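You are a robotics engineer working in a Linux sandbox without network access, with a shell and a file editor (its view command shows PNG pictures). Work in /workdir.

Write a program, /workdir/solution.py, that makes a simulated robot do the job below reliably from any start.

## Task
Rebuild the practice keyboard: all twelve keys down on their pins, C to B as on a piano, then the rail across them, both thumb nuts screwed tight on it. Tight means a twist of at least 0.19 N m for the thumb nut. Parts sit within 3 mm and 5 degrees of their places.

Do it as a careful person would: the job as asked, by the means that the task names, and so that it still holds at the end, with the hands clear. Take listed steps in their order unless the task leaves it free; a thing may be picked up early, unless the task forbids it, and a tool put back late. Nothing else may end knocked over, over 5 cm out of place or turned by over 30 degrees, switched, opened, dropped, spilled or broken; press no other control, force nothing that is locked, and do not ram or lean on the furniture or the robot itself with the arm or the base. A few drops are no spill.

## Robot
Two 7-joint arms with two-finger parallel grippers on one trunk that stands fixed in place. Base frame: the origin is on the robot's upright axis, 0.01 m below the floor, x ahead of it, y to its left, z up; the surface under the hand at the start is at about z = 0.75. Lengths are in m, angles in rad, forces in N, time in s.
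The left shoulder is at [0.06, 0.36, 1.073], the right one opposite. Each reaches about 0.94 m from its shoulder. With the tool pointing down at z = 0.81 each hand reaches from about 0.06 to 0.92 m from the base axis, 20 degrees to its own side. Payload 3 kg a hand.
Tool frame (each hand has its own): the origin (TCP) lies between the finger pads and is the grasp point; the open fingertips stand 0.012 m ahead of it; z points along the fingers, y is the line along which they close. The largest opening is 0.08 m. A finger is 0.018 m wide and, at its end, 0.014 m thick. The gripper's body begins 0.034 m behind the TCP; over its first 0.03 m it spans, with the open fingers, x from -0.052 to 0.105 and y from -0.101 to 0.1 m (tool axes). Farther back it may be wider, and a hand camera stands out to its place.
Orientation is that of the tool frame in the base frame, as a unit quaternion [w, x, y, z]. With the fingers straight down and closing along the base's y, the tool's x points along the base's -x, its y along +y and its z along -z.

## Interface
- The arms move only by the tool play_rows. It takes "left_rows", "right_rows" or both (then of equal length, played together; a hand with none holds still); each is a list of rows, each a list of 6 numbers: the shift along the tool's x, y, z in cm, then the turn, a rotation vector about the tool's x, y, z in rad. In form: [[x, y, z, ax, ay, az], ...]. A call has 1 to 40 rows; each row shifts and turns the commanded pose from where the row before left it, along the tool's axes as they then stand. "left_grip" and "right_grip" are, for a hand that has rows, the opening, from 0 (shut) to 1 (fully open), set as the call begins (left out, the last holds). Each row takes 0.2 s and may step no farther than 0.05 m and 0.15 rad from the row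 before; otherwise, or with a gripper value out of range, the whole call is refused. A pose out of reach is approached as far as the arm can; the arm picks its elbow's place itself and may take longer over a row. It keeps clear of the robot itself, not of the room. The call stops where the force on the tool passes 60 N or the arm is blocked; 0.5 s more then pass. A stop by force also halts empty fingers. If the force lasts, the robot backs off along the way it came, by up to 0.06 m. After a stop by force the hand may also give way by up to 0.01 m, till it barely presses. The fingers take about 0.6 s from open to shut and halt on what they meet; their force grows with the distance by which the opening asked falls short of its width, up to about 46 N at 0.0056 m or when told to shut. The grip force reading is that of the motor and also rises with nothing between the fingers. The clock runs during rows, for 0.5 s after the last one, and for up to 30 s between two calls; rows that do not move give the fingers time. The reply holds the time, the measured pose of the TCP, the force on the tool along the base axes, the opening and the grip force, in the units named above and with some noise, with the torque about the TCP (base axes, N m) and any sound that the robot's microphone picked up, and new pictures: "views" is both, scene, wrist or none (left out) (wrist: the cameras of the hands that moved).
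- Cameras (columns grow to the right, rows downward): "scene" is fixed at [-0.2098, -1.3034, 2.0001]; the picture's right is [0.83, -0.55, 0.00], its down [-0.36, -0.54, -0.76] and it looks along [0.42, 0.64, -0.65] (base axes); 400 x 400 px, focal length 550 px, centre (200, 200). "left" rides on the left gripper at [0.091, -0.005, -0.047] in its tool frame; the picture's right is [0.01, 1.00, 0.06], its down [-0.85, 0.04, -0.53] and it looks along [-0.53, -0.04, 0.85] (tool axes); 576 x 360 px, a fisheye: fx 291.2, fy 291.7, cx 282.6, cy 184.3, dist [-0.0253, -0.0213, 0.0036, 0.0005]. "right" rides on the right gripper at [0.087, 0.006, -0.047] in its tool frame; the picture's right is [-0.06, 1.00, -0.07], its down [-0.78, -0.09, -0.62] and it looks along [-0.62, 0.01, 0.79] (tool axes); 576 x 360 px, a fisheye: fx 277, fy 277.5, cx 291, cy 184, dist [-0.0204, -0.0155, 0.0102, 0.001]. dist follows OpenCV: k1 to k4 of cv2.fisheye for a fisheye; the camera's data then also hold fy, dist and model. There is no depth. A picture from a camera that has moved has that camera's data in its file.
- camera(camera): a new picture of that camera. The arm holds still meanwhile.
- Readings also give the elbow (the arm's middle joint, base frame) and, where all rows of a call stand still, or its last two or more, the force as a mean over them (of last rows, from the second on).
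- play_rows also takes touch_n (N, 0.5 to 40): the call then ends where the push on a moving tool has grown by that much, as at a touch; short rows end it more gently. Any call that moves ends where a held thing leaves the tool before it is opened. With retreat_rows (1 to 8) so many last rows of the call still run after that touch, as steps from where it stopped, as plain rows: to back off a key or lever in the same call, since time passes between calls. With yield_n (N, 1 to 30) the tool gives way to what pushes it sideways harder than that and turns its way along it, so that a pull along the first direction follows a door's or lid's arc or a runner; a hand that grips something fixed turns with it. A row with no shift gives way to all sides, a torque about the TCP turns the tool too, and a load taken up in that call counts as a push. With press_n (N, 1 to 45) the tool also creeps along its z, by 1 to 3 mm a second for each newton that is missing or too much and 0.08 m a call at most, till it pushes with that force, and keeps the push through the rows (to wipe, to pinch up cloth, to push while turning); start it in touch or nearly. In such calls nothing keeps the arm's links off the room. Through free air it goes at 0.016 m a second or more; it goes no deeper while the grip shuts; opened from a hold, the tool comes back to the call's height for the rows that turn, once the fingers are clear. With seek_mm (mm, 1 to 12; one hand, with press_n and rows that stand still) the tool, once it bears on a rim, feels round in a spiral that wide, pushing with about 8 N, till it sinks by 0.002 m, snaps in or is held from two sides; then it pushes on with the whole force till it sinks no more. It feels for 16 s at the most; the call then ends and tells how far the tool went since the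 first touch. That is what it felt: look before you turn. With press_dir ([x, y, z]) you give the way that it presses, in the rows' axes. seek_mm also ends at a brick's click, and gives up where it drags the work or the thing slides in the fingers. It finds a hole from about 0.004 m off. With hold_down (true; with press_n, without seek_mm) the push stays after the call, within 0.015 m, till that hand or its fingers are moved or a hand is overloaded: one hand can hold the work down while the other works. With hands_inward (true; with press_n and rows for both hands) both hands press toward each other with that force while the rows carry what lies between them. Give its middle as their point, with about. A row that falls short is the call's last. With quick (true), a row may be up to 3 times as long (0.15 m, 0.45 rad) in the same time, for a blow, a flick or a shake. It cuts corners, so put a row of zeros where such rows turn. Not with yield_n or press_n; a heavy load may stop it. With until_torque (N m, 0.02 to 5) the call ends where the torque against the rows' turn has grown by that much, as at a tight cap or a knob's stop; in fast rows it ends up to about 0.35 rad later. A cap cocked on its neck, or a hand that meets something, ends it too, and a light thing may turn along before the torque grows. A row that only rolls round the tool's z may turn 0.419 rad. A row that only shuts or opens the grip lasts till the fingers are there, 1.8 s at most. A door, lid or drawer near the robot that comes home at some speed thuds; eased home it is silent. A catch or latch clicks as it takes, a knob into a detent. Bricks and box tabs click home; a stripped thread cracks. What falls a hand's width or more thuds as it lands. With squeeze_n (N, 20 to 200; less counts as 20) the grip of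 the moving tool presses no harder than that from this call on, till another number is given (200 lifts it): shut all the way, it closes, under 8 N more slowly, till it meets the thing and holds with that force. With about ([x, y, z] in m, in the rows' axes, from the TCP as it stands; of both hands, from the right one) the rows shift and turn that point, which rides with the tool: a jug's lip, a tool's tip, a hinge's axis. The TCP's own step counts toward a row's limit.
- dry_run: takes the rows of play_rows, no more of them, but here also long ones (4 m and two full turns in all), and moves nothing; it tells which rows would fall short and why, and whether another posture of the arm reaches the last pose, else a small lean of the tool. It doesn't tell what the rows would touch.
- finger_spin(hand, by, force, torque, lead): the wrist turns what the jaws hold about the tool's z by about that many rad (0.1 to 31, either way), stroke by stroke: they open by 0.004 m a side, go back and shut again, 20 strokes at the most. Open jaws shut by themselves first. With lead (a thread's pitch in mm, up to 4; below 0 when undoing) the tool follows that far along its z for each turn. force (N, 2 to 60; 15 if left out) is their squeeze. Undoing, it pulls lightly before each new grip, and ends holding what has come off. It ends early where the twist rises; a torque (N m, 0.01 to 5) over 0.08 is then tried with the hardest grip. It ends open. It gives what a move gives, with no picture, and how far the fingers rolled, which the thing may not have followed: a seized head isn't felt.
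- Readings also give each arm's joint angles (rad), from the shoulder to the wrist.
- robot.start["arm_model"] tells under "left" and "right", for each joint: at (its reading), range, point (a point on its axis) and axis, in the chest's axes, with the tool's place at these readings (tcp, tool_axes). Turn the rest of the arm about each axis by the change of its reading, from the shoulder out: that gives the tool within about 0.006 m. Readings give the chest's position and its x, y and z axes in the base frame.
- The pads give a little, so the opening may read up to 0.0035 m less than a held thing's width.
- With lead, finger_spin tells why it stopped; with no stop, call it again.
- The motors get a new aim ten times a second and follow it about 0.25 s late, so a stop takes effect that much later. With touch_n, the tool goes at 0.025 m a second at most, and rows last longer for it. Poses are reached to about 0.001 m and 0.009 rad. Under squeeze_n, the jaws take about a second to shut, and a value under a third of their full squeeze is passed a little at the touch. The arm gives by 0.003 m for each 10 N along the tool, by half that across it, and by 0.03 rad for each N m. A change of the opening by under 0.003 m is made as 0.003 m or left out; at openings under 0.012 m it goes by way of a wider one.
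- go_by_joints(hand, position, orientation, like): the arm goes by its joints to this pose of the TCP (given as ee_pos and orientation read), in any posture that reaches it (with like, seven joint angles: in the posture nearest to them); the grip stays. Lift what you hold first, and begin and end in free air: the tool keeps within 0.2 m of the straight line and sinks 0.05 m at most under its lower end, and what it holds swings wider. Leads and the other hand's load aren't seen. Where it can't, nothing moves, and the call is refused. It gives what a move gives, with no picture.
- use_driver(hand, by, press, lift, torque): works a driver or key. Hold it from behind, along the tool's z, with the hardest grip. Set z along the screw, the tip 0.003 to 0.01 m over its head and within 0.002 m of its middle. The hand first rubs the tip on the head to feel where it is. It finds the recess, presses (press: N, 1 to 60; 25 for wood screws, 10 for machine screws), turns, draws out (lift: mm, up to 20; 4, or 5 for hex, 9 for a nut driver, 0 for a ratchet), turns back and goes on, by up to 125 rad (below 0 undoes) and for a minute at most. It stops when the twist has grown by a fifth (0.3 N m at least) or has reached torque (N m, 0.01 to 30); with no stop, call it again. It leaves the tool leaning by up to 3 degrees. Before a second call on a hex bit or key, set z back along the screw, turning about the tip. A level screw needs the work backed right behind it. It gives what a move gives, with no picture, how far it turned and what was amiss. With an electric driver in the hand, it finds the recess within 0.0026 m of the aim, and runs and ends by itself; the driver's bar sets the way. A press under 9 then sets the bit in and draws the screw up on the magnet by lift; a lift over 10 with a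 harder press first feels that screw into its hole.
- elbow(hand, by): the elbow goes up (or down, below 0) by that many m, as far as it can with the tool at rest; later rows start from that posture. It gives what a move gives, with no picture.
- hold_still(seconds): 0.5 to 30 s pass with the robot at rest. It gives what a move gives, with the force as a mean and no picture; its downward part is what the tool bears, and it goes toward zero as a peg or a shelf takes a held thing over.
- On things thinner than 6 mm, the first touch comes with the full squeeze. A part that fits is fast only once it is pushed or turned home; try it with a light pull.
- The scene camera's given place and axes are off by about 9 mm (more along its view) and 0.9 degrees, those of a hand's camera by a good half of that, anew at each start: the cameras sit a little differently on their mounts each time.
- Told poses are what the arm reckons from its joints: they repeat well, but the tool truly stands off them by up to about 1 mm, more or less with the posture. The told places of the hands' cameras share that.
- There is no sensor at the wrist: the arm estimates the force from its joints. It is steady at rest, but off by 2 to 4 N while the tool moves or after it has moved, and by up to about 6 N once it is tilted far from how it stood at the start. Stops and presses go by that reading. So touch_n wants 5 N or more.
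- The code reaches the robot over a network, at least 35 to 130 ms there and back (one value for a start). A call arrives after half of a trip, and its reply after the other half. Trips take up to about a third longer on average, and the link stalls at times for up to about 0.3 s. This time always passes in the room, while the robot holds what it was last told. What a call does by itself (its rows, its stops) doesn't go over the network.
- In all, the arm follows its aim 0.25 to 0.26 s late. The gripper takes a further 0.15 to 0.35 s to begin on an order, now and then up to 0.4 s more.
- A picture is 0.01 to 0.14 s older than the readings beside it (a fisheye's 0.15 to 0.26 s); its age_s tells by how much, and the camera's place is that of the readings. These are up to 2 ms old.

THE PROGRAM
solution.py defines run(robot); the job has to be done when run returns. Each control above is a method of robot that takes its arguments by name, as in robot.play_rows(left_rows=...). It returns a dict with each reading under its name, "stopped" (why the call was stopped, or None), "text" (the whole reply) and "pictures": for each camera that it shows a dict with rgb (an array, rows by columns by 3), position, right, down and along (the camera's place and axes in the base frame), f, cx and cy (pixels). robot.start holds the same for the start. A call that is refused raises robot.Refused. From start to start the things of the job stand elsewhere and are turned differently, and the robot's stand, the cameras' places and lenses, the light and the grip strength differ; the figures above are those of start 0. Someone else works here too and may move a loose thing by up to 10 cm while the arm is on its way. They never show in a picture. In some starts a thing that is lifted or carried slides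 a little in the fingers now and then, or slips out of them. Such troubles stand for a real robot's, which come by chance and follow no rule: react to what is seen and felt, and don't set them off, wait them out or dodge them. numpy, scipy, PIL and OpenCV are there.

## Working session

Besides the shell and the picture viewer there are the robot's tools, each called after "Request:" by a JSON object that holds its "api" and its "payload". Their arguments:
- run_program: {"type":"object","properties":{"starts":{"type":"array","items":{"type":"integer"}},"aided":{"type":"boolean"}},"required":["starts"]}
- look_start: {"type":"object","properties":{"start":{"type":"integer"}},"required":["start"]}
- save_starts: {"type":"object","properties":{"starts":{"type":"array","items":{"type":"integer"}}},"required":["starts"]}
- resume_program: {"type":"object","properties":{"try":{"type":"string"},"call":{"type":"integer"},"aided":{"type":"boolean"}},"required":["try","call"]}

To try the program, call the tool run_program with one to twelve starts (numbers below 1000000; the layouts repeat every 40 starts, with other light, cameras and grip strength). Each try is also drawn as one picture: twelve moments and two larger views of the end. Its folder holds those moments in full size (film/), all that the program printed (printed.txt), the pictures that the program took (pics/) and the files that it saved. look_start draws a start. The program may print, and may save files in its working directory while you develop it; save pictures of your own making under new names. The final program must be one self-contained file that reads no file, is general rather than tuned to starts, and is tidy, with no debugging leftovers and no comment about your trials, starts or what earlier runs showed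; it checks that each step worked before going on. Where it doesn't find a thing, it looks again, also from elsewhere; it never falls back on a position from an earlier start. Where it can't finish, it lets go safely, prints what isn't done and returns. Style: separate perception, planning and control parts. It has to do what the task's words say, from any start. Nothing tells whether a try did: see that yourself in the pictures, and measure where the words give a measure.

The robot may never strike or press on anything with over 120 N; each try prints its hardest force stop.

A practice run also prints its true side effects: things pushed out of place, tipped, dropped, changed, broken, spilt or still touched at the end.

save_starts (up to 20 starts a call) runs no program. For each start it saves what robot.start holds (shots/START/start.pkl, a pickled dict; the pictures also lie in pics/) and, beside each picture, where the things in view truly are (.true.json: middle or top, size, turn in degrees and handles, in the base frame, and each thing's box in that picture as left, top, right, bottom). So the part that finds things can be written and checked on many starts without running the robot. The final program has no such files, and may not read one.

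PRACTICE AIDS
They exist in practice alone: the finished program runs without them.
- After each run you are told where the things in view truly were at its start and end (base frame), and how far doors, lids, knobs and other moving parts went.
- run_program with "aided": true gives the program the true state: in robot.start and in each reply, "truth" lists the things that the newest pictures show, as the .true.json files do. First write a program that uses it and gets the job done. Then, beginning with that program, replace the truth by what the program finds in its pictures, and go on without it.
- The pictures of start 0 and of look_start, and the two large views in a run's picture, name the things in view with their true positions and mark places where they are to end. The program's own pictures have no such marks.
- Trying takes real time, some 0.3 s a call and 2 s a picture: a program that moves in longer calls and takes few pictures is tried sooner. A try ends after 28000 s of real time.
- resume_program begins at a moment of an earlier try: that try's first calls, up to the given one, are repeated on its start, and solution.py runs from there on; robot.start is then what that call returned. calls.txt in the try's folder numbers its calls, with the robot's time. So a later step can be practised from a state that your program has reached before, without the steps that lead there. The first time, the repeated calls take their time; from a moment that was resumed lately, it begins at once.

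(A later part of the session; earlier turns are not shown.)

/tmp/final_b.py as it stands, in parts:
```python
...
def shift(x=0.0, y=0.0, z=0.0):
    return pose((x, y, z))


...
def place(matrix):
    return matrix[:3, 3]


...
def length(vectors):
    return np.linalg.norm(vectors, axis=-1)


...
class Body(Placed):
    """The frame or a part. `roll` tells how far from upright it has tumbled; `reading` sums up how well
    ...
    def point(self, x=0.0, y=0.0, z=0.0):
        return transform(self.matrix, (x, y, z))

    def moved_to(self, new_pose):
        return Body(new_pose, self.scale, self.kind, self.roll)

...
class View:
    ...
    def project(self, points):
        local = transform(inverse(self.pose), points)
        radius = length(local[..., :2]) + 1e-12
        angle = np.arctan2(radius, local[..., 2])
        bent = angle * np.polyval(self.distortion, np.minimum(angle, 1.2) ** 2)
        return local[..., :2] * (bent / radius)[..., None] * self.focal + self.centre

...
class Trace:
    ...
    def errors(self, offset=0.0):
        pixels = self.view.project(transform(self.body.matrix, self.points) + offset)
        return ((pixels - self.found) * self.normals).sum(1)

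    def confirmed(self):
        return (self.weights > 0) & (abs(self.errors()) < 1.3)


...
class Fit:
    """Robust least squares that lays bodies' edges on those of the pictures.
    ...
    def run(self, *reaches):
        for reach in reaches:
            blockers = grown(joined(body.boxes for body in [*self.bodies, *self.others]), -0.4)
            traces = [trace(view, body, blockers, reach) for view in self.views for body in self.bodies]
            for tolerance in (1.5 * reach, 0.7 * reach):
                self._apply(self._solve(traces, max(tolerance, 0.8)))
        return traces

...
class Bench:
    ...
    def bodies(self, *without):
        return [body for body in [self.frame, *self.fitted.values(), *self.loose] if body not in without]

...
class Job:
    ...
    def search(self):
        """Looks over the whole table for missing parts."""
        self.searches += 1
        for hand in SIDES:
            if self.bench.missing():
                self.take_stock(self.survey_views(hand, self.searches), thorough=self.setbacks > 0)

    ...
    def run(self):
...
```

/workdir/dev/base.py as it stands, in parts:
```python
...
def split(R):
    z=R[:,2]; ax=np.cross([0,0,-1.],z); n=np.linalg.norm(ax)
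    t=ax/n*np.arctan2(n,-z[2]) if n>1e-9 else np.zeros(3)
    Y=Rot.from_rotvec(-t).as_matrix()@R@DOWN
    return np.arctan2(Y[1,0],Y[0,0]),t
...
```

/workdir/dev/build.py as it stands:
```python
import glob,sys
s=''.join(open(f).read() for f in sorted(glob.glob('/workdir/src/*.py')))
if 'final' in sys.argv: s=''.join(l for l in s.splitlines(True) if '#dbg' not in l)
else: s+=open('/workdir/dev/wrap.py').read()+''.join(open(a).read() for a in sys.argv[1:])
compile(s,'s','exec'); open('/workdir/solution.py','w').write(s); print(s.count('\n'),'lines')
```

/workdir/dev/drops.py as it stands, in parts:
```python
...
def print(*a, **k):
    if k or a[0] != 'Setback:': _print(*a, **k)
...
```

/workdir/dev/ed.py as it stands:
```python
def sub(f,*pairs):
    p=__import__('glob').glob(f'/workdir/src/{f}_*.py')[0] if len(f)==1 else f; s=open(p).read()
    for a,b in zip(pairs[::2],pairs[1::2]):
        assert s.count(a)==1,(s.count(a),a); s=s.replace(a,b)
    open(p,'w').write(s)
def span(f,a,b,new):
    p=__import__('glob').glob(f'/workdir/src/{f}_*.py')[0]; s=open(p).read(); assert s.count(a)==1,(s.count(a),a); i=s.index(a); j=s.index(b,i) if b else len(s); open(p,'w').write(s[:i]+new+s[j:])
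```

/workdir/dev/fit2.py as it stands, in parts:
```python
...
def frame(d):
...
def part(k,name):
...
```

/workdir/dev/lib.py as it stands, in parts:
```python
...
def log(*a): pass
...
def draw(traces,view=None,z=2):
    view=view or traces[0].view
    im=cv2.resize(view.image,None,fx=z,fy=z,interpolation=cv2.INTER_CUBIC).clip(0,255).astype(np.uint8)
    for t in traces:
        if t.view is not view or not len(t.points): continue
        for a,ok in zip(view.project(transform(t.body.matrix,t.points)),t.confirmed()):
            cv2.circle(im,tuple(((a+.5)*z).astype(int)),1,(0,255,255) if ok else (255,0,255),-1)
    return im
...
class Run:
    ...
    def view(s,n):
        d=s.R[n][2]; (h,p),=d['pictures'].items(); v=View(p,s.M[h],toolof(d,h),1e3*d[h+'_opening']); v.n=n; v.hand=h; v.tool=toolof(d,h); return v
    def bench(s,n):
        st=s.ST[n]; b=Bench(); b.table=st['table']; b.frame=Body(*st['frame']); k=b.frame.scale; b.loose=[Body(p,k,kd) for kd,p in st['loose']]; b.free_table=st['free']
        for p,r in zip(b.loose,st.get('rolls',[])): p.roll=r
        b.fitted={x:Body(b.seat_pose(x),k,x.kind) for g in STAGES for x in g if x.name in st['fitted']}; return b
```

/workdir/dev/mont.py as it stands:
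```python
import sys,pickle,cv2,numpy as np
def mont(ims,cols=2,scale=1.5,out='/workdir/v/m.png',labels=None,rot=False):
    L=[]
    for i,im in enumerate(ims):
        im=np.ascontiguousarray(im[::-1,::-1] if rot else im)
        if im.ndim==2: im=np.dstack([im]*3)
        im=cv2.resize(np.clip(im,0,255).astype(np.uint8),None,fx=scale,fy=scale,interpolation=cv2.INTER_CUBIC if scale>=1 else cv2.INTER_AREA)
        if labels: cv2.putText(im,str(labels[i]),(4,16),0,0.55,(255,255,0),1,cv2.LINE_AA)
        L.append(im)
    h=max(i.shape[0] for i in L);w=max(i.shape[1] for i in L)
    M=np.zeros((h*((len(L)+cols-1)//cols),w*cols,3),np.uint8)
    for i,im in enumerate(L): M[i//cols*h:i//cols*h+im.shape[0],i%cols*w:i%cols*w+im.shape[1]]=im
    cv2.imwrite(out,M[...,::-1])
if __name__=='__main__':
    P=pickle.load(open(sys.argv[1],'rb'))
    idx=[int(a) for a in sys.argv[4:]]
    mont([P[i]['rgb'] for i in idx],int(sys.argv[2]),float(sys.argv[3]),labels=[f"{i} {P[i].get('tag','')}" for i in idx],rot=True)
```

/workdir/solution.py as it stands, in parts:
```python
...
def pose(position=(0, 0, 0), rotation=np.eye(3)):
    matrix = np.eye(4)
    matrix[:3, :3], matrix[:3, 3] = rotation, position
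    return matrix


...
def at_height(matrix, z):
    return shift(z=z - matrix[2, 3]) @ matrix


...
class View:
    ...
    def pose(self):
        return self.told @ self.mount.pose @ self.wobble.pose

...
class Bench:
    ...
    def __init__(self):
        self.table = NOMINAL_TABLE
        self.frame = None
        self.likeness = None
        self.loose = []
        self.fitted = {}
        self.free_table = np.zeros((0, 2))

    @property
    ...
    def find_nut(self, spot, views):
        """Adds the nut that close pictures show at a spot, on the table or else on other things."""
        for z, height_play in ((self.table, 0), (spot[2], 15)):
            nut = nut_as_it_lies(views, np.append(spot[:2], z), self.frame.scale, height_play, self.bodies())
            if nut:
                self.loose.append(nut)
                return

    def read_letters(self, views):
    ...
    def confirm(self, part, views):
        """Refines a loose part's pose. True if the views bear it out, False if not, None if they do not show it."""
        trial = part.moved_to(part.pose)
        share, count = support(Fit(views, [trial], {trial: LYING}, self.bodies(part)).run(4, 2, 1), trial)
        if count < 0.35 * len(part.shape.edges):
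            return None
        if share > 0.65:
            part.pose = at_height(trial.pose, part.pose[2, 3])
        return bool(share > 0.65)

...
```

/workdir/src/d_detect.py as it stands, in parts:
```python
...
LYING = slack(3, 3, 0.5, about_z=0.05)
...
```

View /workdir/v/m.png

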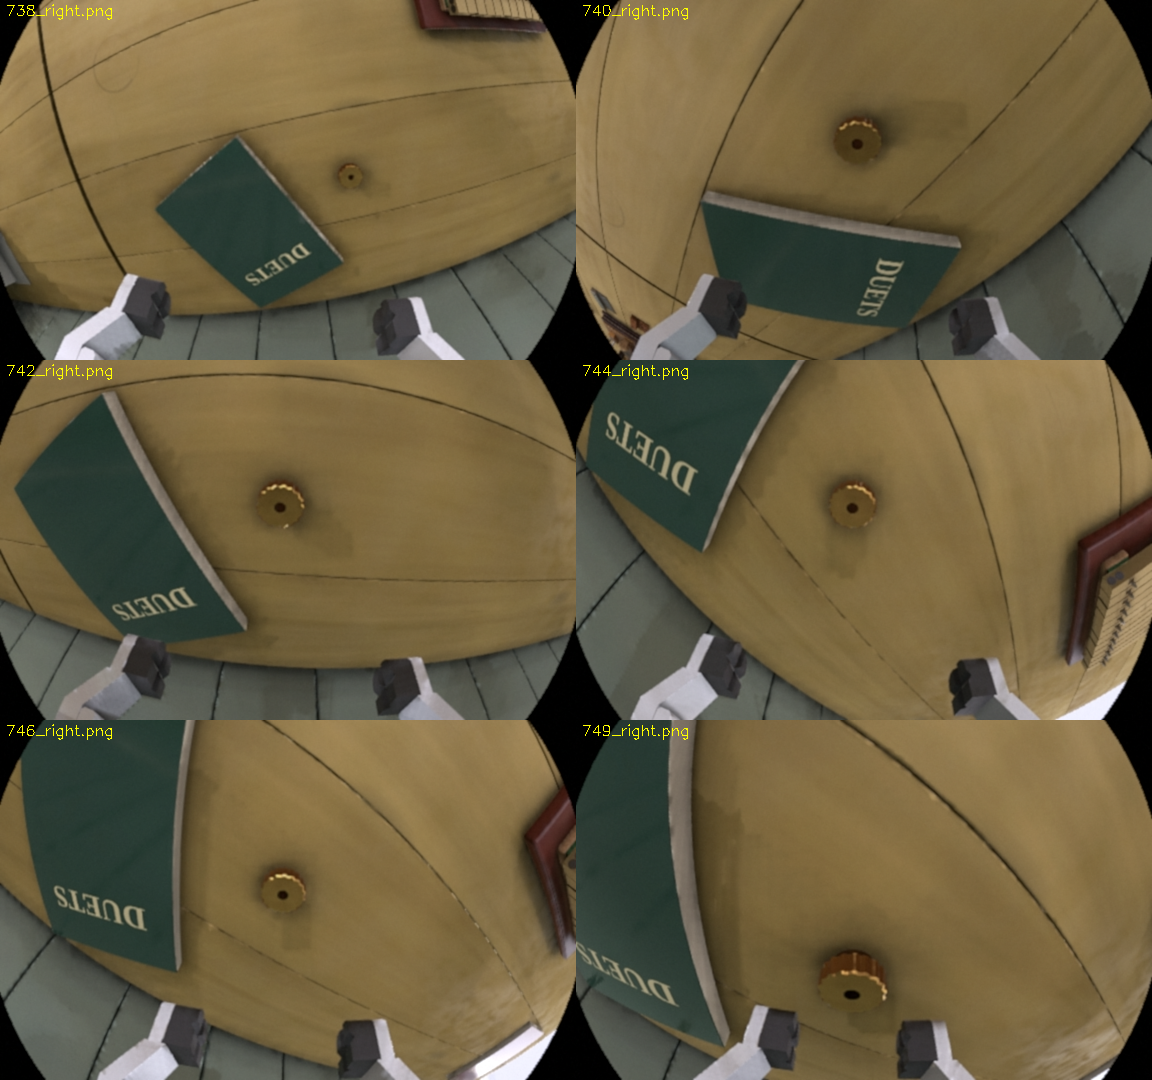

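```bash
cd /workdir && cat src/c_views.py; grep -n "def nut_shape" -A32 src/b_shapes.py; python dev/build.py
```

```text
# ======================================================================================
# Perception: pictures, and fitting shapes to their edges
# ======================================================================================

def shades_of(colours):
    """Logarithmic colours, whose differences do not depend on the light's strength."""
    return np.log(np.maximum(colours, 0) + 8)


class View:
    """A picture of a hand's fisheye camera. `mount` corrects the told camera pose for all pictures
    of that hand, `wobble` for this one alone."""

    def __init__(self, picture, mount, tool, opening):
        self.image = np.asarray(picture['rgb'], np.float32)
        self.focal = np.array([picture['f'], picture['fy']])
        self.centre = np.array([picture['cx'], picture['cy']])
        self.distortion = np.append(np.array(picture['dist'])[::-1], 1.0)
        axes = np.column_stack([picture['right'], picture['down'], picture['along']])
        self.told = pose(1000 * np.array(picture['position']), Rotation.from_matrix(axes).as_matrix())
        self.mount, self.wobble = mount, Placed()
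        self.fingers = grown(tool @ gripper_boxes(opening + 3)[:6], 1.5 + opening / 30)

    @property
    def pose(self):
        return self.told @ self.mount.pose @ self.wobble.pose

    @property
    def eye(self):
        return place(self.pose)

    def project(self, points):
        local = transform(inverse(self.pose), points)
        radius = length(local[..., :2]) + 1e-12
        angle = np.arctan2(radius, local[..., 2])
        bent = angle * np.polyval(self.distortion, np.minimum(angle, 1.2) ** 2)
        return local[..., :2] * (bent / radius)[..., None] * self.focal + self.centre

    def frames(self, pixels, border=3):
        inside = (pixels > border) & (pixels < np.array(self.image.shape[1::-1]) - 1 - border)
        return inside.all(-1) & (length((pixels - self.centre) / self.focal) < 0.92)

    def shows(self, points, blockers=()):
        return self.frames(self.project(points)) & ~hidden(self.eye, points, joined([self.fingers, *blockers]))

    def colours(self, pixels):
        pixels = pixels.astype(np.float32)
        return cv2.remap(self.image, pixels[..., 0], pixels[..., 1], cv2.INTER_CUBIC,
                         borderMode=cv2.BORDER_REPLICATE)

    def shades_at(self, points):
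        return shades_of(self.colours(self.project(points)[None])[0])

    def flattened(self, plane, xs, ys):
        """The picture as it lies on a plane: its colours, their places, and where it is valid."""
        grid = np.stack(np.broadcast_arrays(xs[None], ys[:, None], 0.0), -1)
        points = transform(plane, grid)
        pixels = self.project(points)
        return self.colours(pixels), points, self.frames(pixels)

    def from_above(self, z, step):
        """The picture as it lies on the level plane at this height, around the camera."""
        span = 1.1 * (self.eye[2] - z)
        steps = np.arange(-span, span, step)
        return self.flattened(shift(*self.eye[:2], z), steps, steps)


@dataclass
class Trace:
    """A body's edge points that a view should show, and the edges that were found beside them."""
    view: View
    body: Body
    points: np.ndarray
    found: np.ndarray
    normals: np.ndarray
    weights: np.ndarray

    def errors(self, offset=0.0):
        pixels = self.view.project(transform(self.body.matrix, self.points) + offset)
        return ((pixels - self.found) * self.normals).sum(1)

    def confirmed(self):
        return (self.weights > 0) & (abs(self.errors()) < 1.3)


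def outline(view, body, blockers):
    """A body's visible edge points, with their directions, inward directions and tones."""
    edges, radii = body.shape.edges, body.shape.radii
    points = transform(body.matrix, edges[:, 0])
    along, inward, facing = (edges[:, k] @ body.pose[:3, :3].T for k in (1, 2, 3))
    sight = unit(view.eye - points)
    bulge = unit(np.cross(along, sight)) * radii[:, None] * body.scale
    points, inward = points + bulge, np.where(radii[:, None] == 0, inward, -unit(bulge))
    seen = np.where(radii == 0, (sight * facing).sum(1) > 0.25, abs((sight * along).sum(1)) < 0.85)
    seen &= view.frames(view.project(points), 5)
    if seen.any():
        seen[seen] = view.shows(points[seen], [blockers])
    return points[seen], along[seen], inward[seen], edges[seen, 4]


def edge_axes(view, points, along, inward):
    """The directions in a picture along edges and inward across them."""
    pixels = view.project(points)
    tangents = unit(view.project(points + 0.1 * along) - pixels)
    normals = tangents[:, ::-1] * (1, -1)
    return tangents, normals * np.sign(((view.project(points + 0.1 * inward) - pixels) * normals).sum(1))[:, None]


def edge_response(slopes, tones):
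    """How well rows of colour changes agree with the tone that each row's edge should have."""
    return np.where(tones.any(1)[:, None], (slopes * tones[:, None]).sum(2), length(slopes) / 1.7)


def slide_onto_edges(views, body, offsets):
    """Moves a body by the offset that lays its edges best on those of the pictures; returns how well, up to 1."""
    scores = [np.zeros((10, len(offsets)))]
    for view in views:
        points, along, inward, tones = outline(view, body, grown(body.boxes, -0.4))
        if len(points):
            pixels = view.project(points[:, None] + offsets)
            normals = edge_axes(view, points, along, inward)[1][:, None]
            inner, outer = (np.log(np.maximum(view.colours(pixels + side * normals), 0) + 20) for side in (0.8, -0.8))
            scores.append(np.tanh(edge_response(inner - outer, tones) / 0.2))
    scores = np.concatenate(scores).mean(0)
    body.pose = shift(*offsets[scores.argmax()]) @ body.pose
    return scores.max()


def trace(view, body, blockers, reach):
    """Searches up to `reach` millimetres across each visible edge of a body for that edge."""
    points, along, inward, tones = outline(view, body, blockers)
    pixels = view.project(points)
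    if len(points) == 0:
        return Trace(view, body, points, pixels, pixels, np.zeros(0))
    tangents, normals = edge_axes(view, points, along, inward)
    limits = np.clip(reach * view.focal[0] / length(points - view.eye), 2, 30)[:, None]
    across = np.arange(-limits.max() - 1.5, limits.max() + 1.6, 0.5)
    lines = pixels[:, None] + across[:, None] * normals[:, None]
    profiles = np.mean([view.colours(lines + step * tangents[:, None]) for step in (-1.5, -0.5, 0.5, 1.5)], 0)
    response = edge_response(2 * gaussian_filter1d(profiles, 1.0, axis=1, order=1), tones)
    before, here, after = response[:, :-2], response[:, 1:-1], response[:, 2:]
    distance = abs(across[1:-1]) / limits
    merit = ((here >= before) & (here > after) & (distance <= 1)) * here * np.exp(-distance ** 2)
    best = np.arange(len(points)), merit.argmax(1)
    refinement = 0.25 * (before - after)[best] / np.minimum((before - 2 * here + after)[best], -1e-6)
    found = pixels + (across[1:-1][best[1]] + np.clip(refinement, -0.5, 0.5))[:, None] * normals
    weights = (merit[best] > 2.5) * np.clip(here[best] / 10, 0, 1)
    return Trace(view, body, transform(inverse(body.matrix), points), found, normals, weights)


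def slack(x=0.0, y=0.0, z=0.0, about_x=0.0, about_y=0.0, about_z=0.0, scale=0.0):
    """How far a fit may be expected to move a thing along and about its own axes, and to resize it."""
    return np.maximum([x, y, z, about_x, about_y, about_z, scale], 1e-7)


def even_slack(distance, angle):
    return slack(*[distance] * 3, *[angle] * 3)


class Fit:
    """Robust least squares that lays bodies' edges on those of the pictures.

    `slacks` holds what may be adjusted; `carriers` tells which body rides on which."""

    def __init__(self, views, bodies, slacks, others=(), carriers=None):
        self.views, self.bodies, self.others = views, bodies, others
        self.carriers = carriers or {}
        self.columns = {thing: np.arange(7) + 7 * k for k, thing in enumerate(slacks)}
        self.slacks = np.concatenate(list(slacks.values()))
        self.moved = np.zeros(len(self.slacks))

    def run(self, *reaches):
        for reach in reaches:
            blockers = grown(joined(body.boxes for body in [*self.bodies, *self.others]), -0.4)
            traces = [trace(view, body, blockers, reach) for view in self.views for body in self.bodies]
            for tolerance in (1.5 * reach, 0.7 * reach):
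                self._apply(self._solve(traces, max(tolerance, 0.8)))
        return traces

    def _derivatives(self, found, errors):
        """For each adjustable thing, how the errors of a trace change with its pose and size."""
        body, view = found.body, found.view
        points = transform(body.matrix, found.points)
        slopes = np.stack([(found.errors(0.01 * axis) - errors) / 0.01 for axis in np.eye(3)], 1)
        carrier = self.carriers.get(body)
        for thing, origin, sign in ((body, body, 1), (carrier, carrier, 1),
                                    (view.mount, view, -1), (view.wobble, view, -1)):
            if thing in self.columns:
                axes, levers = origin.pose[:3, :3], points - place(origin.pose)
                yield self.columns[thing], sign * np.column_stack(
                    [slopes @ axes, np.cross(levers, slopes) @ axes, (slopes * levers).sum(1)])

    def _solve(self, traces, tolerance):
        normal, gradient = np.eye(len(self.moved)), self.moved / self.slacks
        for found in traces:
            errors = found.errors()
            blocks = list(self._derivatives(found, errors)) if len(errors) else []
            if blocks:
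                columns = np.concatenate([block[0] for block in blocks])
                jacobian = np.hstack([block[1] for block in blocks]) * self.slacks[columns]
                weights = (found.weights / (1 + (errors / tolerance) ** 2) / (0.7 * tolerance)) ** 2
                normal[np.ix_(columns, columns)] += jacobian.T @ (jacobian * weights[:, None])
                gradient[columns] += jacobian.T @ (weights * errors)
        return -np.linalg.solve(normal, gradient) * self.slacks

    def _apply(self, step):
        self.moved += step
        for thing, columns in self.columns.items():
            change = step[columns]
            motion = thing.pose @ shift(*change[:3]) @ turn(*change[3:6]) @ inverse(thing.pose)
            thing.scale *= 1 + change[6]
            for moved in [thing] + [rider for rider, carrier in self.carriers.items() if carrier is thing]:
                moved.pose = motion @ moved.pose


def support(traces, *bodies):
    """The share of the bodies' visible edge points that the pictures confirm, and how many there are."""
    confirmed = np.concatenate([found.confirmed() for found in traces if found.body in bodies])
    return confirmed.sum() / max(len(confirmed), 1), len(confirmed)


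155:def nut_shape():
156-    shape = Shape(25.3, 16.0)
157-    shape.add_box((-12.2, 12.2), (-4, 4), (0, 16))
158-    shape.boxes = np.array([turn(z=angle) @ shape.boxes[0] for angle in np.arange(4) * np.pi / 4])
159-    shape.add_circle((0, 0, 16), 3.0, DARKER, 12)
160-    shape.add_circle((0, 0, 16), 12.3, ANY, 24)
161-    return shape
162-
163-
164-def overturned_key_shape(family):
165-    """A key that shows its bare underside."""
166-    shape = Shape(2 * KEY_HALF, KEY_TOP)
167-    shape.boxes = SHAPES[family].boxes
168-    ends = corners(shape.boxes)[:, 1].min(), KEY_TAIL
169-    shape.add_rectangle((-KEY_HALF, KEY_HALF), ends, 0, LIGHTER, (8, 28, 3, 28), lambda inward: -UP)
170-    for ys in KEY_HOLES:
171-        shape.add_rectangle((-2.04, 2.04), ys, 0, DARKER, (2, 1) * 2, lambda inward: -UP)
172-    shape.tip_over(turn(y=np.pi))
173-    return shape
174-
175-
176-def sideways_key_shape(family, roll):
177-    """A key that lies on a side, where two grey plugs show."""
178-    shape = Shape(KEY_TOP, 2 * KEY_HALF)
179-    shape.boxes = SHAPES[family].boxes
180-    face, forward = np.array([-np.sign(roll), 0, 0]), (0, -1, 0)
181-    lines = [((-100, 0), (KEY_TAIL, 0), UP, LIGHTER, 20), ((KEY_TAIL, 0), (KEY_TAIL, KEY_TOP), forward, ANY, 2),
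182-             ((-30 if family == 'black' else -100, KEY_TOP), (KEY_TAIL, KEY_TOP), -UP, LIGHTER, 18)]
183-    if family == 'black':
184-        lines += [((-100, 4), (-34.5, 4), UP, DARKER, 8), ((-34.5, 4), (-34.5, KEY_TOP), forward, DARKER, 3)]
185-    for start, end, inward, tone, count in lines:
186-        shape.add_edge((KEY_HALF * face[0], *start), (KEY_HALF * face[0], *end), inward, face, tone, count)
187-    for y in PLUG_YS:
2207 lines
```

Request:
{"api": "run_program", "payload": {"starts": [358], "aided": true}}

```text
start 358: the program ran to its end; ended at 1192 s after 596 calls; force stops 0; side effects: none; picture: runs/036_start358/film.png
truly, at the start (base frame, m): practice keyboard frame middle [0.427, -0.049, 0.774], turned -88.0 degrees; white c key middle [0.418, 0.206, 0.742], turned 93.0 degrees; black key middle [0.42, -0.225, 0.748], turned -93.0 degrees; white d key middle [0.686, 0.085, 0.742], turned -177.0 degrees; black key middle [0.475, 0.146, 0.748], turned -88.0 degrees; white e key middle [0.407, -0.26, 0.742], turned -91.0 degrees; white f key middle [0.462, -0.313, 0.742], turned -90.0 degrees; black key middle [0.396, 0.29, 0.748], turned 79.0 degrees; white g key middle [0.407, 0.107, 0.742], turned -90.0 degrees; black key middle [0.452, -0.38, 0.748], turned -70.0 degrees; white a key middle [0.449, 0.445, 0.742], turned -70.0 degrees; black key middle [0.461, -0.532, 0.748], turned -86.0 degrees; white b key middle [0.392, 0.358, 0.742], turned -86.0 degrees; key rail middle [0.42, -0.475, 0.741], turned 16.0 degrees; thumb nut middle [0.737, -0.276, 0.742], turned -38.0 degrees; thumb nut middle [0.612, -0.451, 0.742], turned 147.0 degrees
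truly, at the end (base frame, m): practice keyboard frame middle [0.426, -0.05, 0.774], turned -89.0 degrees; white c key middle [0.426, 0.026, 0.774], turned -89.0 degrees; black key middle [0.453, -0.088, 0.78], turned -89.0 degrees; white d key middle [0.426, 0.001, 0.774], turned -89.0 degrees; black key middle [0.454, -0.117, 0.78], turned -89.0 degrees; white e key middle [0.427, -0.024, 0.774], turned -89.0 degrees; white f key middle [0.428, -0.049, 0.774], turned -89.0 degrees; black key middle [0.451, 0.017, 0.78], turned -89.0 degrees; white g key middle [0.428, -0.075, 0.774], turned -89.0 degrees; black key middle [0.451, -0.059, 0.78], turned -89.0 degrees; white a key middle [0.428, -0.1, 0.774], turned -89.0 degrees; black key middle [0.45, -0.014, 0.78], turned -89.0 degrees; white b key middle [0.429, -0.126, 0.774], turned -89.0 degrees; key rail middle [0.423, -0.05, 0.794], turned 91.0 degrees; thumb nut middle [0.737, -0.276, 0.742], turned -38.0 degrees; thumb nut middle [0.424, -0.153, 0.81], turned -51.0 degrees
Setback: stopped in row 5 (left hand): the held thing left the tool
Setback: the part is not under the hand
Setback: the part is not under the hand
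Setback: the part is not under the hand
Setback: the part is not under the hand
Setback: things do not lie as they did
Setback: the part is not under the hand
Setback: the part is not under the hand
Setback: the part is not under the hand
Setback: the part is not under the hand
Not done: the left thumb nut is not on
```

```bash
cd /workdir && grep -n "nut\|SETBACK" runs/036_start358/log.txt | tail -62 | cut -c1-150; grep -h "follow nut" runs/0[23]*/log.txt | awk '$6>=13{print int($5*10)/10}' | sort -n | uniq -c; sed -n '/^LYING/p' src/*.py
```

```text
15: 65  100   found 0 nut 0.0 [ 610.91 -451.47  733.84] -0.0 0.92
16: 65  100   found 0 nut 0.0 [ 736.05 -276.39  733.84] -0.0 0.91
69:156  270   follow nut 0.0 0 [0. 0. 0.]
114:246  424   follow nut 1.0 7 [ 0.66  2.2  -0.07]
115:246  424   follow nut 0.0 0 [0. 0. 0.]
126:264  456   follow nut 0.0 0 [0. 0. 0.]
127:264  456   follow nut 0.0 0 [0. 0. 0.]
151:312  541 SETBACK stopped in row 5 (left hand): the held thing left the tool
174:367  630 MOVE right nut the right thumb nut [ 0.    0.   15.74] [ 0.79  0.   -0.    0.  ] 5 1.0 
175:369  634   follow nut 0.75 36 [-0.17  0.43  0.23]
176:372  640   follow nut 0.61 36 [ 0.29 -0.36  0.28]
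177:372  640 SETBACK the part is not under the hand
179:383  656   follow nut 0.91 108 [-0.73 -0.63  0.14]
180:383  656   found 0 nut 0.0 [ 610.51 -451.79  733.84] -0.0 0.76
182:389  666 MOVE right nut the right thumb nut [ 0.    0.   15.74] [ 0.79  0.   -0.    0.  ] 5 1.0 
183:391  669   follow nut 0.81 36 [1.09 0.97 0.12]
184:391  669   follow nut 0.0 0 [-0.  0.  0.]
185:394  675   follow nut 0.61 36 [0.17 0.38 0.1 ]
186:394  675 SETBACK the part is not under the hand
188:403  689   follow nut 0.94 72 [-0.31 -0.08  0.02]
189:403  689   found 0 nut 0.0 [ 735.51 -276.14  733.84] -0.0 0.82
191:409  699 MOVE right nut the right thumb nut [ 0.    0.   15.74] [ 0.79  0.   -0.    0.  ] 5 1.0 
192:411  702   follow nut 0.67 36 [-0.57 -0.15  0.11]
193:414  708   follow nut 0.67 36 [-0.48 -0.82  0.29]
204:436  734   height the right thumb nut [0.71 7.11 0.91 7.63]
207:440  740   height the right thumb nut [0.7  7.39 0.88 7.47]
211:446  818   height the right thumb nut [0.95 4.07]
215:455  903   height the right thumb nut [0.97 1.22 0.98 1.27]
219:460  971   height the right thumb nut [0.94 1.1  0.92 1.14]
221:468  981 MOVE right nut the left thumb nut [ 0.    0.   15.74] [ 0.59  0.   -0.    0.  ] 5 1.6 
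222:472  987   follow nut 0.72 36 [-0.7  -0.51  0.1 ]
223:475  993   follow nut 0.56 36 [ 0.68  0.93 -0.22]
224:475  993 SETBACK the part is not under the hand
226:484 1008   found 0 nut 0.0 [ 735.54 -276.48  733.84] -0.0 0.72
228:491 1019 MOVE right nut the left thumb nut [ 0.    0.   15.74] [ 0.59  0.   -0.    0.  ] 5 1.6 
229:493 1022   follow nut 0.86 36 [-0.73 -0.34  0.03]
230:496 1028   follow nut 0.53 36 [ 0.63  0.43 -0.04]
231:496 1028 SETBACK the part is not under the hand
233:505 1042   found 0 nut 0.0 [ 735.77 -276.38  733.84] -0.0 0.78
235:511 1052 MOVE right nut the left thumb nut [ 0.    0.   15.74] [ 0.59  0.   -0.    0.  ] 5 1.6 
236:513 1055   follow nut 0.64 36 [-0.2  -0.12 -0.05]
237:513 1055 SETBACK things do not lie as they did
239:521 1067   found 0 nut 0.0 [ 735.75 -276.24  733.84] -0.0 0.72
241:527 1077 MOVE right nut the left thumb nut [ 0.    0.   15.74] [ 0.59  0.   -0.    0.  ] 5 1.6 
242:529 1079   follow nut 0.75 36 [-0.83 -0.09  0.05]
243:532 1085   follow nut 0.5 36 [-0.44  0.12  0.43]
244:532 1085 SETBACK the part is not under the hand
246:541 1099   found 0 nut 0.0 [ 735.28 -276.22  733.84] 0.0 0.71
248:547 1109 MOVE right nut the left thumb nut [ 0.    0.   15.74] [ 0.59  0.   -0.    0.  ] 5 1.6 
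249:549 1112   follow nut 0.81 36 [-0.32 -0.11 -0.1 ]
250:552 1118   follow nut 0.47 36 [-0.69  0.19  0.35]
251:552 1118 SETBACK the part is not under the hand
253:562 1133   found 0 nut 0.0 [ 735.77 -276.29  733.84] -0.0 0.75
255:568 1143 MOVE right nut the left thumb nut [ 0.    0.   15.74] [ 0.59  0.   -0.    0.  ] 5 1.6 
256:570 1145   follow nut 0.86 36 [-0.55 -0.13  0.03]
257:573 1151   follow nut 0.58 36 [-0.7   0.19  0.4 ]
258:573 1151 SETBACK the part is not under the hand
260:583 1168   found 0 nut 0.0 [ 735.46 -276.17  733.84] -0.0 0.73
262:589 1178 MOVE right nut the left thumb nut [ 0.    0.   15.74] [-0.2  0.  -0.   0. ] 5 1.6 
263:591 1181   follow nut 0.78 36 [-0.69  0.32  0.1 ]
264:594 1187   follow nut 0.47 36 [-0.53  0.17  0.35]
265:594 1187 SETBACK the part is not under the hand
      3 0
      1 0.2
      2 0.4
      8 0.5
     16 0.6
     28 0.7
    108 0.8
    511 0.9
    156 1
LYING = slack(3, 3, 0.5, about_z=0.05)
```

```bash
cd /workdir && cat > /tmp/n1.py <<'E'
exec(open('/workdir/dev/lib.py').read())
r=Run('036_start358'); ims=[];labs=[]
b=r.bench(max(k for k in r.ST if k<=468)); s=b.frame.scale
for n,xy in ((372,(610.7,-451.5)),(394,(610.7,-451.5)),(472,(735.6,-276.3)),(475,(735.6,-276.3)),(513,(735.6,-276.3)),(532,(735.6,-276.3)),(552,(735.6,-276.3)),(594,(735.6,-276.3))):
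    v=r.view(n); t=Body(shift(*xy,b.table),s,'nut')
    T=Fit([v],[t],{t:LYING},[]).run(4,2,1); c=T[0].confirmed()
    print(n,place(t.pose),c[:12].mean().round(2),c[12:].mean().round(2),(T[0].weights[12:]>0).mean().round(2),T[0].errors()[12:].round(1))
    im=draw(T,z=4); p=(v.project(t.point(z=12)[None])[0]*4).astype(int)
    ims.append(im[p[1]-170:p[1]+170,p[0]-170:p[0]+170]); labs.append(n)
    null=[]
    for dx,dy in itertools.product((-45,-30,-15,-8,0,8,15,30,45),repeat=2):
        if (dx,dy)==(0,0): continue
        t=Body(shift(xy[0]+dx,xy[1]+dy,b.table),s,'nut'); T=Fit([v],[t],{t:LYING},[]).run(4,2,1)
        if len(T[0].points)==36 and length(t.point()[:2]-xy)>2: c=T[0].confirmed(); null.append((c.mean(),c[:12].mean()))
    print('   null',np.array(null).max(0),np.percentile(null,90,axis=0))
mont(ims,4,0.8,labels=labs)
E
python /tmp/n1.py; grep -n "def nut_as_it_lies" -A28 src/d_detect.py; grep -n "def detect_parts" -A36 src/d_detect.py
```

```text
372 [ 610.96 -451.47  734.13] 0.33 0.62 0.92 [ 2.4  1.9  0.8  1.   1.6  0.8  0.1  0.2  0.5  0.8 -0.1  0.1 -0.4 -1.   0.9 -0.3  1.6  1.3  0.3  1.7  0.1 -0.5 -1.   1.5]
   null [0.36 0.58] [0.26 0.33]
394 [ 610.7  -451.5   733.84] nan nan nan []
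231:def nut_as_it_lies(views, spot, scale, height_play, known):
232-    """The nut near a spot, on the side that close pictures bear out best; None if there is none."""
233-    offsets = np.array(list(itertools.product(range(-8, 9), range(-8, 9), range(-height_play, height_play + 1, 3))))
234-    nuts = [Body(shift(*spot) @ turn(z=yaw), scale, 'nut', roll)
235-            for roll, yaw in [(0, 0), (np.pi, 0), *itertools.product((1.03, np.pi / 2), np.arange(24) * np.pi / 12)]]
236-    scores = [slide_onto_edges(views, nut, offsets) for nut in nuts]
237-    nut = nuts[np.argmax(scores)]
238-    share, count = support(Fit(views, [nut], {nut: slack(2, 2, 0.5, about_z=0.2)}, known).run(1.5, 1), nut)
239-    log('  lies', spot, place(nut.pose), round(nut.roll, 2), round(heading(nut.pose), 2), round(share, 2), count, np.array([max(s for s, n in zip(scores, nuts) if n.roll == r) for r in (0, 1.03, np.pi / 2, np.pi)]))  #dbg
240-    return nut if share > 0.7 and count > 40 else None
241-
242-
243-def locate_held(view, part):
244-    """Fits a part that may have slid down in the fingers; tells whether the picture bears that out."""
245-    freedom = {'rail': slack(2, 0.4, 2, 0.01, 0.02, 0.006),
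246-               'nut': slack(0.7, 0.7, 2, 0.02, 0.02)}.get(part.kind, slack(0.4, 2, 2, 0.02, 0.01, 0.006))
247-    results = []
248-    for slide in np.arange(0, 13, 3):
249-        trial = part.moved_to(shift(z=-slide) @ part.pose)
250-        results.append((support(Fit([view], [trial], {trial: freedom}).run(3, 1.5, 0.7, 0.5), trial)[0], trial))
251-    share, best = max(results, key=lambda result: result[0])
252-    d = inverse(part.pose) @ best.pose  #dbg
253-    log('  held', np.round([r[0] for r in results], 2), place(d), 1e3 * turn_vector(d))  #dbg
254-    part.pose = best.pose
255-    return share > 0.25
256-
257-
258-def letter_templates():
259-    ink = np.array([[{'#': 0.9, '+': 0.45}.get(mark, 0.0) for mark in row] for row in GLYPHS.strip().split('\n')])
187:def detect_parts(views, guess, table, lift, scale, known, missing):
188-    """The guessed parts, about `lift` above the table, that the pictures agree on; best first."""
189-    found = []
190-    taken = joined(body.boxes for body in known)
191-    for view in views:
192-        for part in guess(view, table + lift, scale):
193-            freedom = {part: perched(part) if lift or part.roll else LYING}
194-            if part.roll and part.family not in missing:
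195-                continue
196-            if any(merit > 0.9 and other.shape is part.shape and length(other.point() - part.point()) < 4
197-                   for merit, other in found):
198-                continue
199-            if gap(part.boxes[:1], taken) < -3 - lift or (part.kind in ('rail', 'nut') and not plain_top(view, part)):
200-                continue
201-            if support(Fit([view], [part], freedom, known).run(4, 2), part)[0] < 0.7:
202-                continue
203-            witnesses = views_of(views, part) or [view]
204-            reaches = (10, 7, 4, 2, 1) if lift else (4, 2, 1)
205-            share, count = support(Fit(witnesses, [part], freedom, known).run(*reaches), part)
206-            well_seen = share > (0.82 if part.roll else 0.7) and count > 0.55 * len(part.shape.edges)
207-            if part.family in ('white', 'black') and not part.roll:
208-                well_seen = well_seen and front_agrees({view, *witnesses}, part, taken)
209-            if well_seen and gap(part.boxes[:1], taken) > -5:
210-                part.pose = part.pose if lift or part.roll else at_height(part.pose, table)
211-                found.append((share - 0.1 * len(part.shape.edges) / count, part))
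212-    kept = []
213-    for merit, part in sorted(found, key=lambda entry: (entry[1].kind == 'nut', -entry[0])):
214-        if gap(part.boxes, joined(other.boxes[:1] for other in kept)) > -6:
215-            kept.append(part)
216-            part.merit = merit  #dbg
217-    return kept
218-
219-
220-def brassy_spots(views, z):
221-    """Where, on a surface at this height, two or more pictures show a small brassy thing."""
222-    sightings = []
223-    for view in views:/tmp/n1.py:7: RuntimeWarning: Mean of empty slice.
  print(n,place(t.pose),c[:12].mean().round(2),c[12:].mean().round(2),(T[0].weights[12:]>0).mean().round(2),T[0].errors()[12:].round(1))
numpy/_core/_methods.py:144: RuntimeWarning: invalid value encountered in scalar divide
  ret = ret.dtype.type(ret / rcount)
Traceback (most recent call last):
  File "/tmp/n1.py", line 15, in <module>
    print('   null',np.array(null).max(0),np.percentile(null,90,axis=0))
                    ~~~~~~~~~~~~~~~~~~^^^
ValueError: zero-size array to reduction operation maximum which has no identity
```

View /workdir/v/m.png

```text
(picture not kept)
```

```bash
cd /workdir && sed -i 's/(394,(610.7,-451.5))/(394,(735.6,-276.3))/; s/T\[0\].errors()\[12:\].round(1))/T[0].errors()[:12].round(1),T[0].errors()[12:].round(1))/' /tmp/n1.py && echo "print(s)" >> /tmp/n1.py && python /tmp/n1.py
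```

```text
372 [ 610.96 -451.47  734.13] 0.33 0.62 0.92 [-1.3 -1.8 -2.1 -2.1 -1.9 -0.5  0.5  1.   1.4  1.6  1.3 -0.1] [ 2.4  1.9  0.8  1.   1.6  0.8  0.1  0.2  0.5  0.8 -0.1  0.1 -0.4 -1.   0.9 -0.3  1.6  1.3  0.3  1.7  0.1 -0.5 -1.   1.5]
   null [0.36 0.58] [0.26 0.33]
394 [ 736.25 -275.97  734.1 ] 1.0 0.38 0.71 [-1.  -1.2 -1.1 -1.2 -0.9 -0.   0.4  0.6  0.7  0.8  0.5 -0.3] [ 1.5  2.6  2.4  1.4  1.2  2.1  1.5  0.6 -0.6  2.1 -0.7  0.6 -0.  -1.2  0.7  0.4  0.3  0.9  0.6 -0.  -0.3 -1.4 -1.1  1.5]
   null [0.22 0.42] [0.17 0.25]
472 [ 736.05 -276.65  733.97] 0.75 0.67 0.71 [-1.4 -1.6 -1.5 -0.9 -0.3  0.3  0.7  0.6  0.7  0.2 -0.1 -0.8] [ 0.9  1.3  0.9  0.6  0.9  0.9 -0.  -0.2  0.2 -0.4 -0.5 -0.6  1.8  0.4 -0.8  0.2  1.   1.3  1.  -0.7 -1.2 -1.6  1.1  0.7]
   null [0.42 0.67] [0.17 0.25]
475 [ 736.   -275.86  734.17] 1.0 0.29 0.67 [-1.1 -1.1 -1.  -0.5  0.   0.6  0.5  0.4  0.3 -0.  -0.8 -1.1] [ 1.7 -1.3  2.   1.8  2.   2.6  1.8  1.  -0.5 -0.   0.  -1.2 -1.  -0.9 -1.4 -0.8  1.7 -0.3 -0.2  0.4  1.2  1.6  1.6  1.2]
   null [0.39 0.5 ] [0.21 0.28]
513 [ 735.81 -276.43  734.02] 0.83 0.71 0.75 [-1.4 -1.4 -1.2 -0.9 -0.2  0.5  0.7  0.9  0.6  0.3 -0.5 -1.1] [ 0.7  1.1  0.8  0.7  1.   1.2  0.3 -0.   0.2  0.4 -0.2 -1.2  1.  -0.9 -0.6 -0.6  0.4  1.   0.1 -1.1  1.4  0.1  1.   0.6]
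   null [0.44 0.58] [0.17 0.25]
532 [ 735.49 -276.02  734.24] 0.42 0.67 0.71 [-2.4 -2.4 -1.9 -1.2  0.2  1.4  1.7  1.5  1.1  0.4 -1.1 -2.2] [ 0.4  1.1  0.6  0.3  1.2  1.6  1.2  1.3  3.4  3.6 -0.   0.2 -0.6  0.5 -0.3  0.7  0.6 -1.   0.3  0.3  0.5  0.8  0.1 -0.1]
   null [0.39 0.58] [0.22 0.33]
552 [ 735.34 -275.99  734.21] 0.42 0.5 0.62 [-2.4 -2.1 -1.7 -1.1  0.2  1.6  1.6  1.5  1.   0.2 -1.1 -2.3] [ 0.6  1.1  0.7  0.5  1.6  1.6  1.4  1.3  0.6  1.5  0.9  1.9  1.1  0.2 -0.5  0.7  0.2  0.4  0.3  0.8  0.6  0.7  0.  -0.1]
   null [0.39 0.67] [0.17 0.26]
594 [ 735.52 -275.38  734.2 ] 0.58 0.42 0.62 [-1.9 -1.6 -1.   0.6  1.3  1.2  1.2  0.7  0.2 -1.5 -1.9 -1.9] [ 1.3  1.9  1.7  1.4 -0.1 -0.6  1.9  0.   1.2  2.  -0.  -0.1  0.6 -0.9  0.5 -0.5 -0.7  0.9  0.4  0.1  0.8  1.4  1.2  0.3]
   null [0.33 0.58] [0.25 0.25]
1.0697419649254405
```

View /workdir/v/m.png

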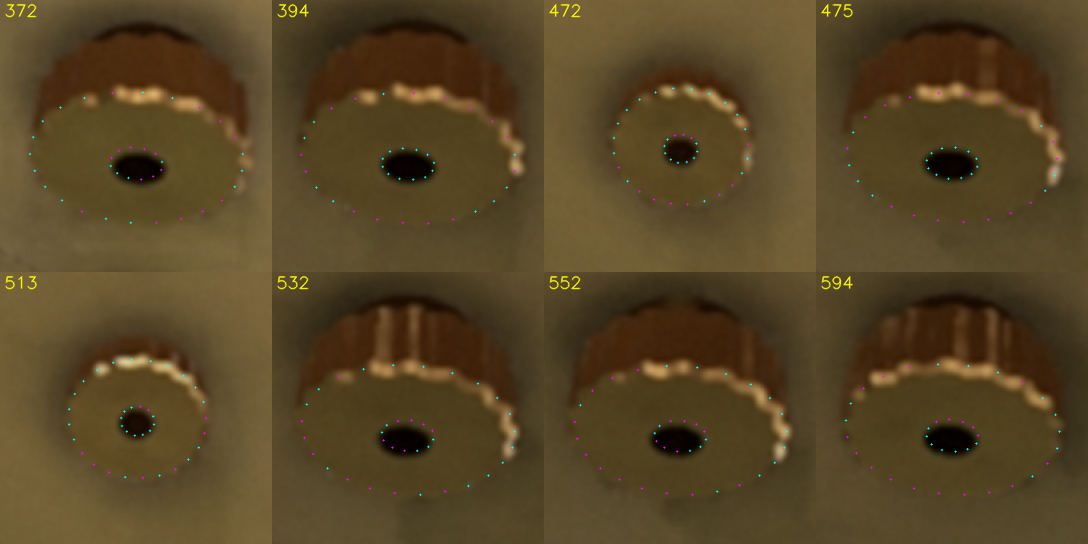

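```bash
cd /workdir && grep -h "lies" runs/036_start358/log.txt | cut -c1-170; cat > /tmp/n2.py <<'E'
exec(open('/workdir/dev/lib.py').read())
import re,os
from multiprocessing import Pool
def one(d):
    name=d.split('/')[-2]
    try:
        L=open(d).read().split('\n'); r=Run(name)
    except Exception as e: return [],[]
    real=[];null=[]
    calls=sorted({int(l.split()[0]) for l in L if re.search(r'follow nut [\d.]+ 36 ',l)})
    for n in calls:
        try:
            b=r.bench(max(k for k in r.ST if k<=n)); v=r.view(n)
        except Exception: continue
        for p in b.loose:
            if p.kind!='nut' or p.roll or length(v.eye-p.point())>220: continue
            def sc(P):
                t=p.moved_to(P); T=Fit([v],[t],{t:LYING},b.bodies(p)).run(4,2,1)[0]
                if len(T.points)<30: return None,t
                e=abs(T.errors()); w=T.weights>0
                return [(w&(e<x)).mean() for x in (1.3,2.0,2.5,3.0)],t
            s,t0=sc(p.pose)
            if s is None: continue
            real.append(s+[name,n])
            for dx,dy in itertools.product((-30,-12,0,12,30),repeat=2):
                s,t=sc(shift(dx,dy)@p.pose)
                if s is not None and length((t.point()-t0.point())[:2])>3: null.append(s)
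    return real,null
D=sorted(glob.glob('/workdir/runs/0[23]*/log.txt'))
with Pool(6) as P: O=P.map(one,D)
real=sum((o[0] for o in O),[]); null=np.array(sum((o[1] for o in O),[]))
print(len(real),len(null))
for x in sorted(real,key=lambda x:x[2])[:14]: print(np.round(x[:4],2),x[4:])
print(np.percentile(null,[50,90,99,99.9,100],axis=0))
E
timeout 550 python /tmp/n2.py
```

```text
389  666   lies [ 610.51 -451.79  733.84] [ 611.63 -450.64  734.19] 0 -0.0 0.85 108 [0.62 0.44 0.44 0.35]
409  699   lies [ 735.51 -276.14  733.84] [ 736.82 -276.14  734.12] 0 0.01 0.86 108 [0.58 0.4  0.41 0.35]
425  723     > play_rows ["stopped in row 3 (right hand): the force on the tool changed by as much as was asked; the commanded pose now lies on the row's line, as far alo
431  729     > play_rows ["stopped in row 5 (right hand): the force on the tool changed by as much as was asked; the commanded pose now lies on the row's line, as far alo
491 1019   lies [ 735.54 -276.48  733.84] [ 736.68 -276.03  734.15] 0 0.01 0.82 108 [0.58 0.39 0.4  0.36]
511 1052   lies [ 735.77 -276.38  733.84] [ 736.86 -275.97  733.79] 0 0.03 0.86 108 [0.61 0.41 0.41 0.34]
527 1077   lies [ 735.75 -276.24  733.84] [ 736.83 -276.04  734.06] 0 0.0 0.84 108 [0.59 0.4  0.4  0.34]
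547 1109   lies [ 735.28 -276.22  733.84] [ 736.88 -275.89  733.93] 0 0.01 0.86 108 [0.61 0.4  0.4  0.36]
568 1143   lies [ 735.77 -276.29  733.84] [ 736.74 -276.16  734.04] 0 -0.01 0.88 108 [0.58 0.41 0.41 0.35]
589 1178   lies [ 735.46 -276.17  733.84] [ 736.96 -275.87  733.85] 0 0.02 0.85 108 [0.58 0.39 0.39 0.34]
260 5343
[0. 0. 0. 0.] ['020_start132', 431]
[0.08 0.14 0.14 0.14] ['021_start178', 378]
[0.33 0.44 0.47 0.47] ['025_start19', 862]
[0.58 0.64 0.64 0.64] ['021_start180', 515]
[0.56 0.56 0.64 0.72] ['036_start358', 475]
[0.53 0.67 0.72 0.78] ['036_start358', 496]
[0.61 0.72 0.75 0.75] ['021_start180', 492]
[0.58 0.69 0.75 0.83] ['021_start180', 502]
[0.61 0.72 0.75 0.78] ['036_start358', 394]
[0.47 0.64 0.75 0.78] ['036_start358', 552]
[0.58 0.69 0.78 0.78] ['021_start180', 472]
[0.61 0.75 0.78 0.78] ['021_start180', 482]
[0.67 0.78 0.78 0.78] ['036_start358', 411]
[0.5  0.75 0.78 0.78] ['036_start358', 532]
[[0.15 0.17 0.17 0.17]
 [0.36 0.42 0.42 0.42]
 [0.53 0.64 0.64 0.64]
 [0.69 0.81 0.82 0.82]
 [0.75 0.94 0.97 0.97]]
```

```bash
cd /workdir && grep -n "confirmed()" src/*.py dev/lib.py; python - <<'E'
import sys; sys.path.insert(0,'dev')
from ed import *
sub('c','''    def confirmed(self):
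        return (self.weights > 0) & (abs(self.errors()) < 1.3)''','''    def confirmed(self, pixels):
        return (self.weights > 0) & (abs(self.errors()) < pixels)''',
'def support(traces, *bodies):','def support(traces, *bodies, pixels=1.3):',
'found.confirmed() for found in traces if found.body in bodies','found.confirmed(pixels) for found in traces if found.body in bodies')
sub('e','''        self.loose = []
        self.fitted = {}
''','''        self.loose = []
        self.examined_nuts = set()
        self.fitted = {}
''',
'''                self.loose.append(nut)
                return''','''                self.loose.append(nut)
                self.examined_nuts.add(nut)
                return''',
'''        """Refines a loose part's pose. True if the views bear it out, False if not, None if they do not show it."""
        trial = part.moved_to(part.pose)
        share, count = support(Fit(views, [trial], {trial: LYING}, self.bodies(part)).run(4, 2, 1), trial)
''','''        """Refines a loose part's pose. True if the views bear it out, False if not, None if they do not show it.

        Brass may match the table's colour, so less is asked of a nut whose side is known from close looks."""
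        pixels, enough = (2.5, 0.5) if part in self.examined_nuts else (1.3, 0.65)
        trial = part.moved_to(part.pose)
        traces = Fit(views, [trial], {trial: LYING}, self.bodies(part)).run(4, 2, 1)
        share, count = support(traces, trial, pixels=pixels)
''',
'''        if share > 0.65:
            part.pose = at_height(trial.pose, part.pose[2, 3])
        return bool(share > 0.65)''','''        if share > enough:
            part.pose = at_height(trial.pose, part.pose[2, 3])
        return bool(share > enough)''')
E
sed -i 's/t.confirmed()/t.confirmed(1.3)/' dev/lib.py; grep -n "confirmed(" src/*.py; grep -n "class Body" -B1 -A12 src/b_shapes.py; python dev/build.py final; awk 'length>120' solution.py | wc -l; cp solution.py /tmp/final_c.py
```

```text
src/c_views.py:218:    confirmed = np.concatenate([found.confirmed() for found in traces if found.body in bodies])
dev/lib.py:21:        for a,ok in zip(view.project(transform(t.body.matrix,t.points)),t.confirmed()):
src/c_views.py:82:    def confirmed(self, pixels):
src/c_views.py:218:    confirmed = np.concatenate([found.confirmed(pixels) for found in traces if found.body in bodies])
237-@dataclass(eq=False)
238:class Body(Placed):
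239-    """The frame or a part. `roll` tells how far from upright it has tumbled; `reading` sums up how well
240-    each letter matched on a white key."""
241-    kind: str = 'frame'
242-    roll: float = 0.0
243-    reading: np.ndarray = field(default_factory=lambda: np.zeros(len(LETTERS)))
244-
245-    @property
246-    def shape(self):
247-        return tumbled_shape(self.family, self.roll) if self.roll else SHAPES[self.kind]
248-
249-    @property
250-    def family(self):
2157 lines
0
```

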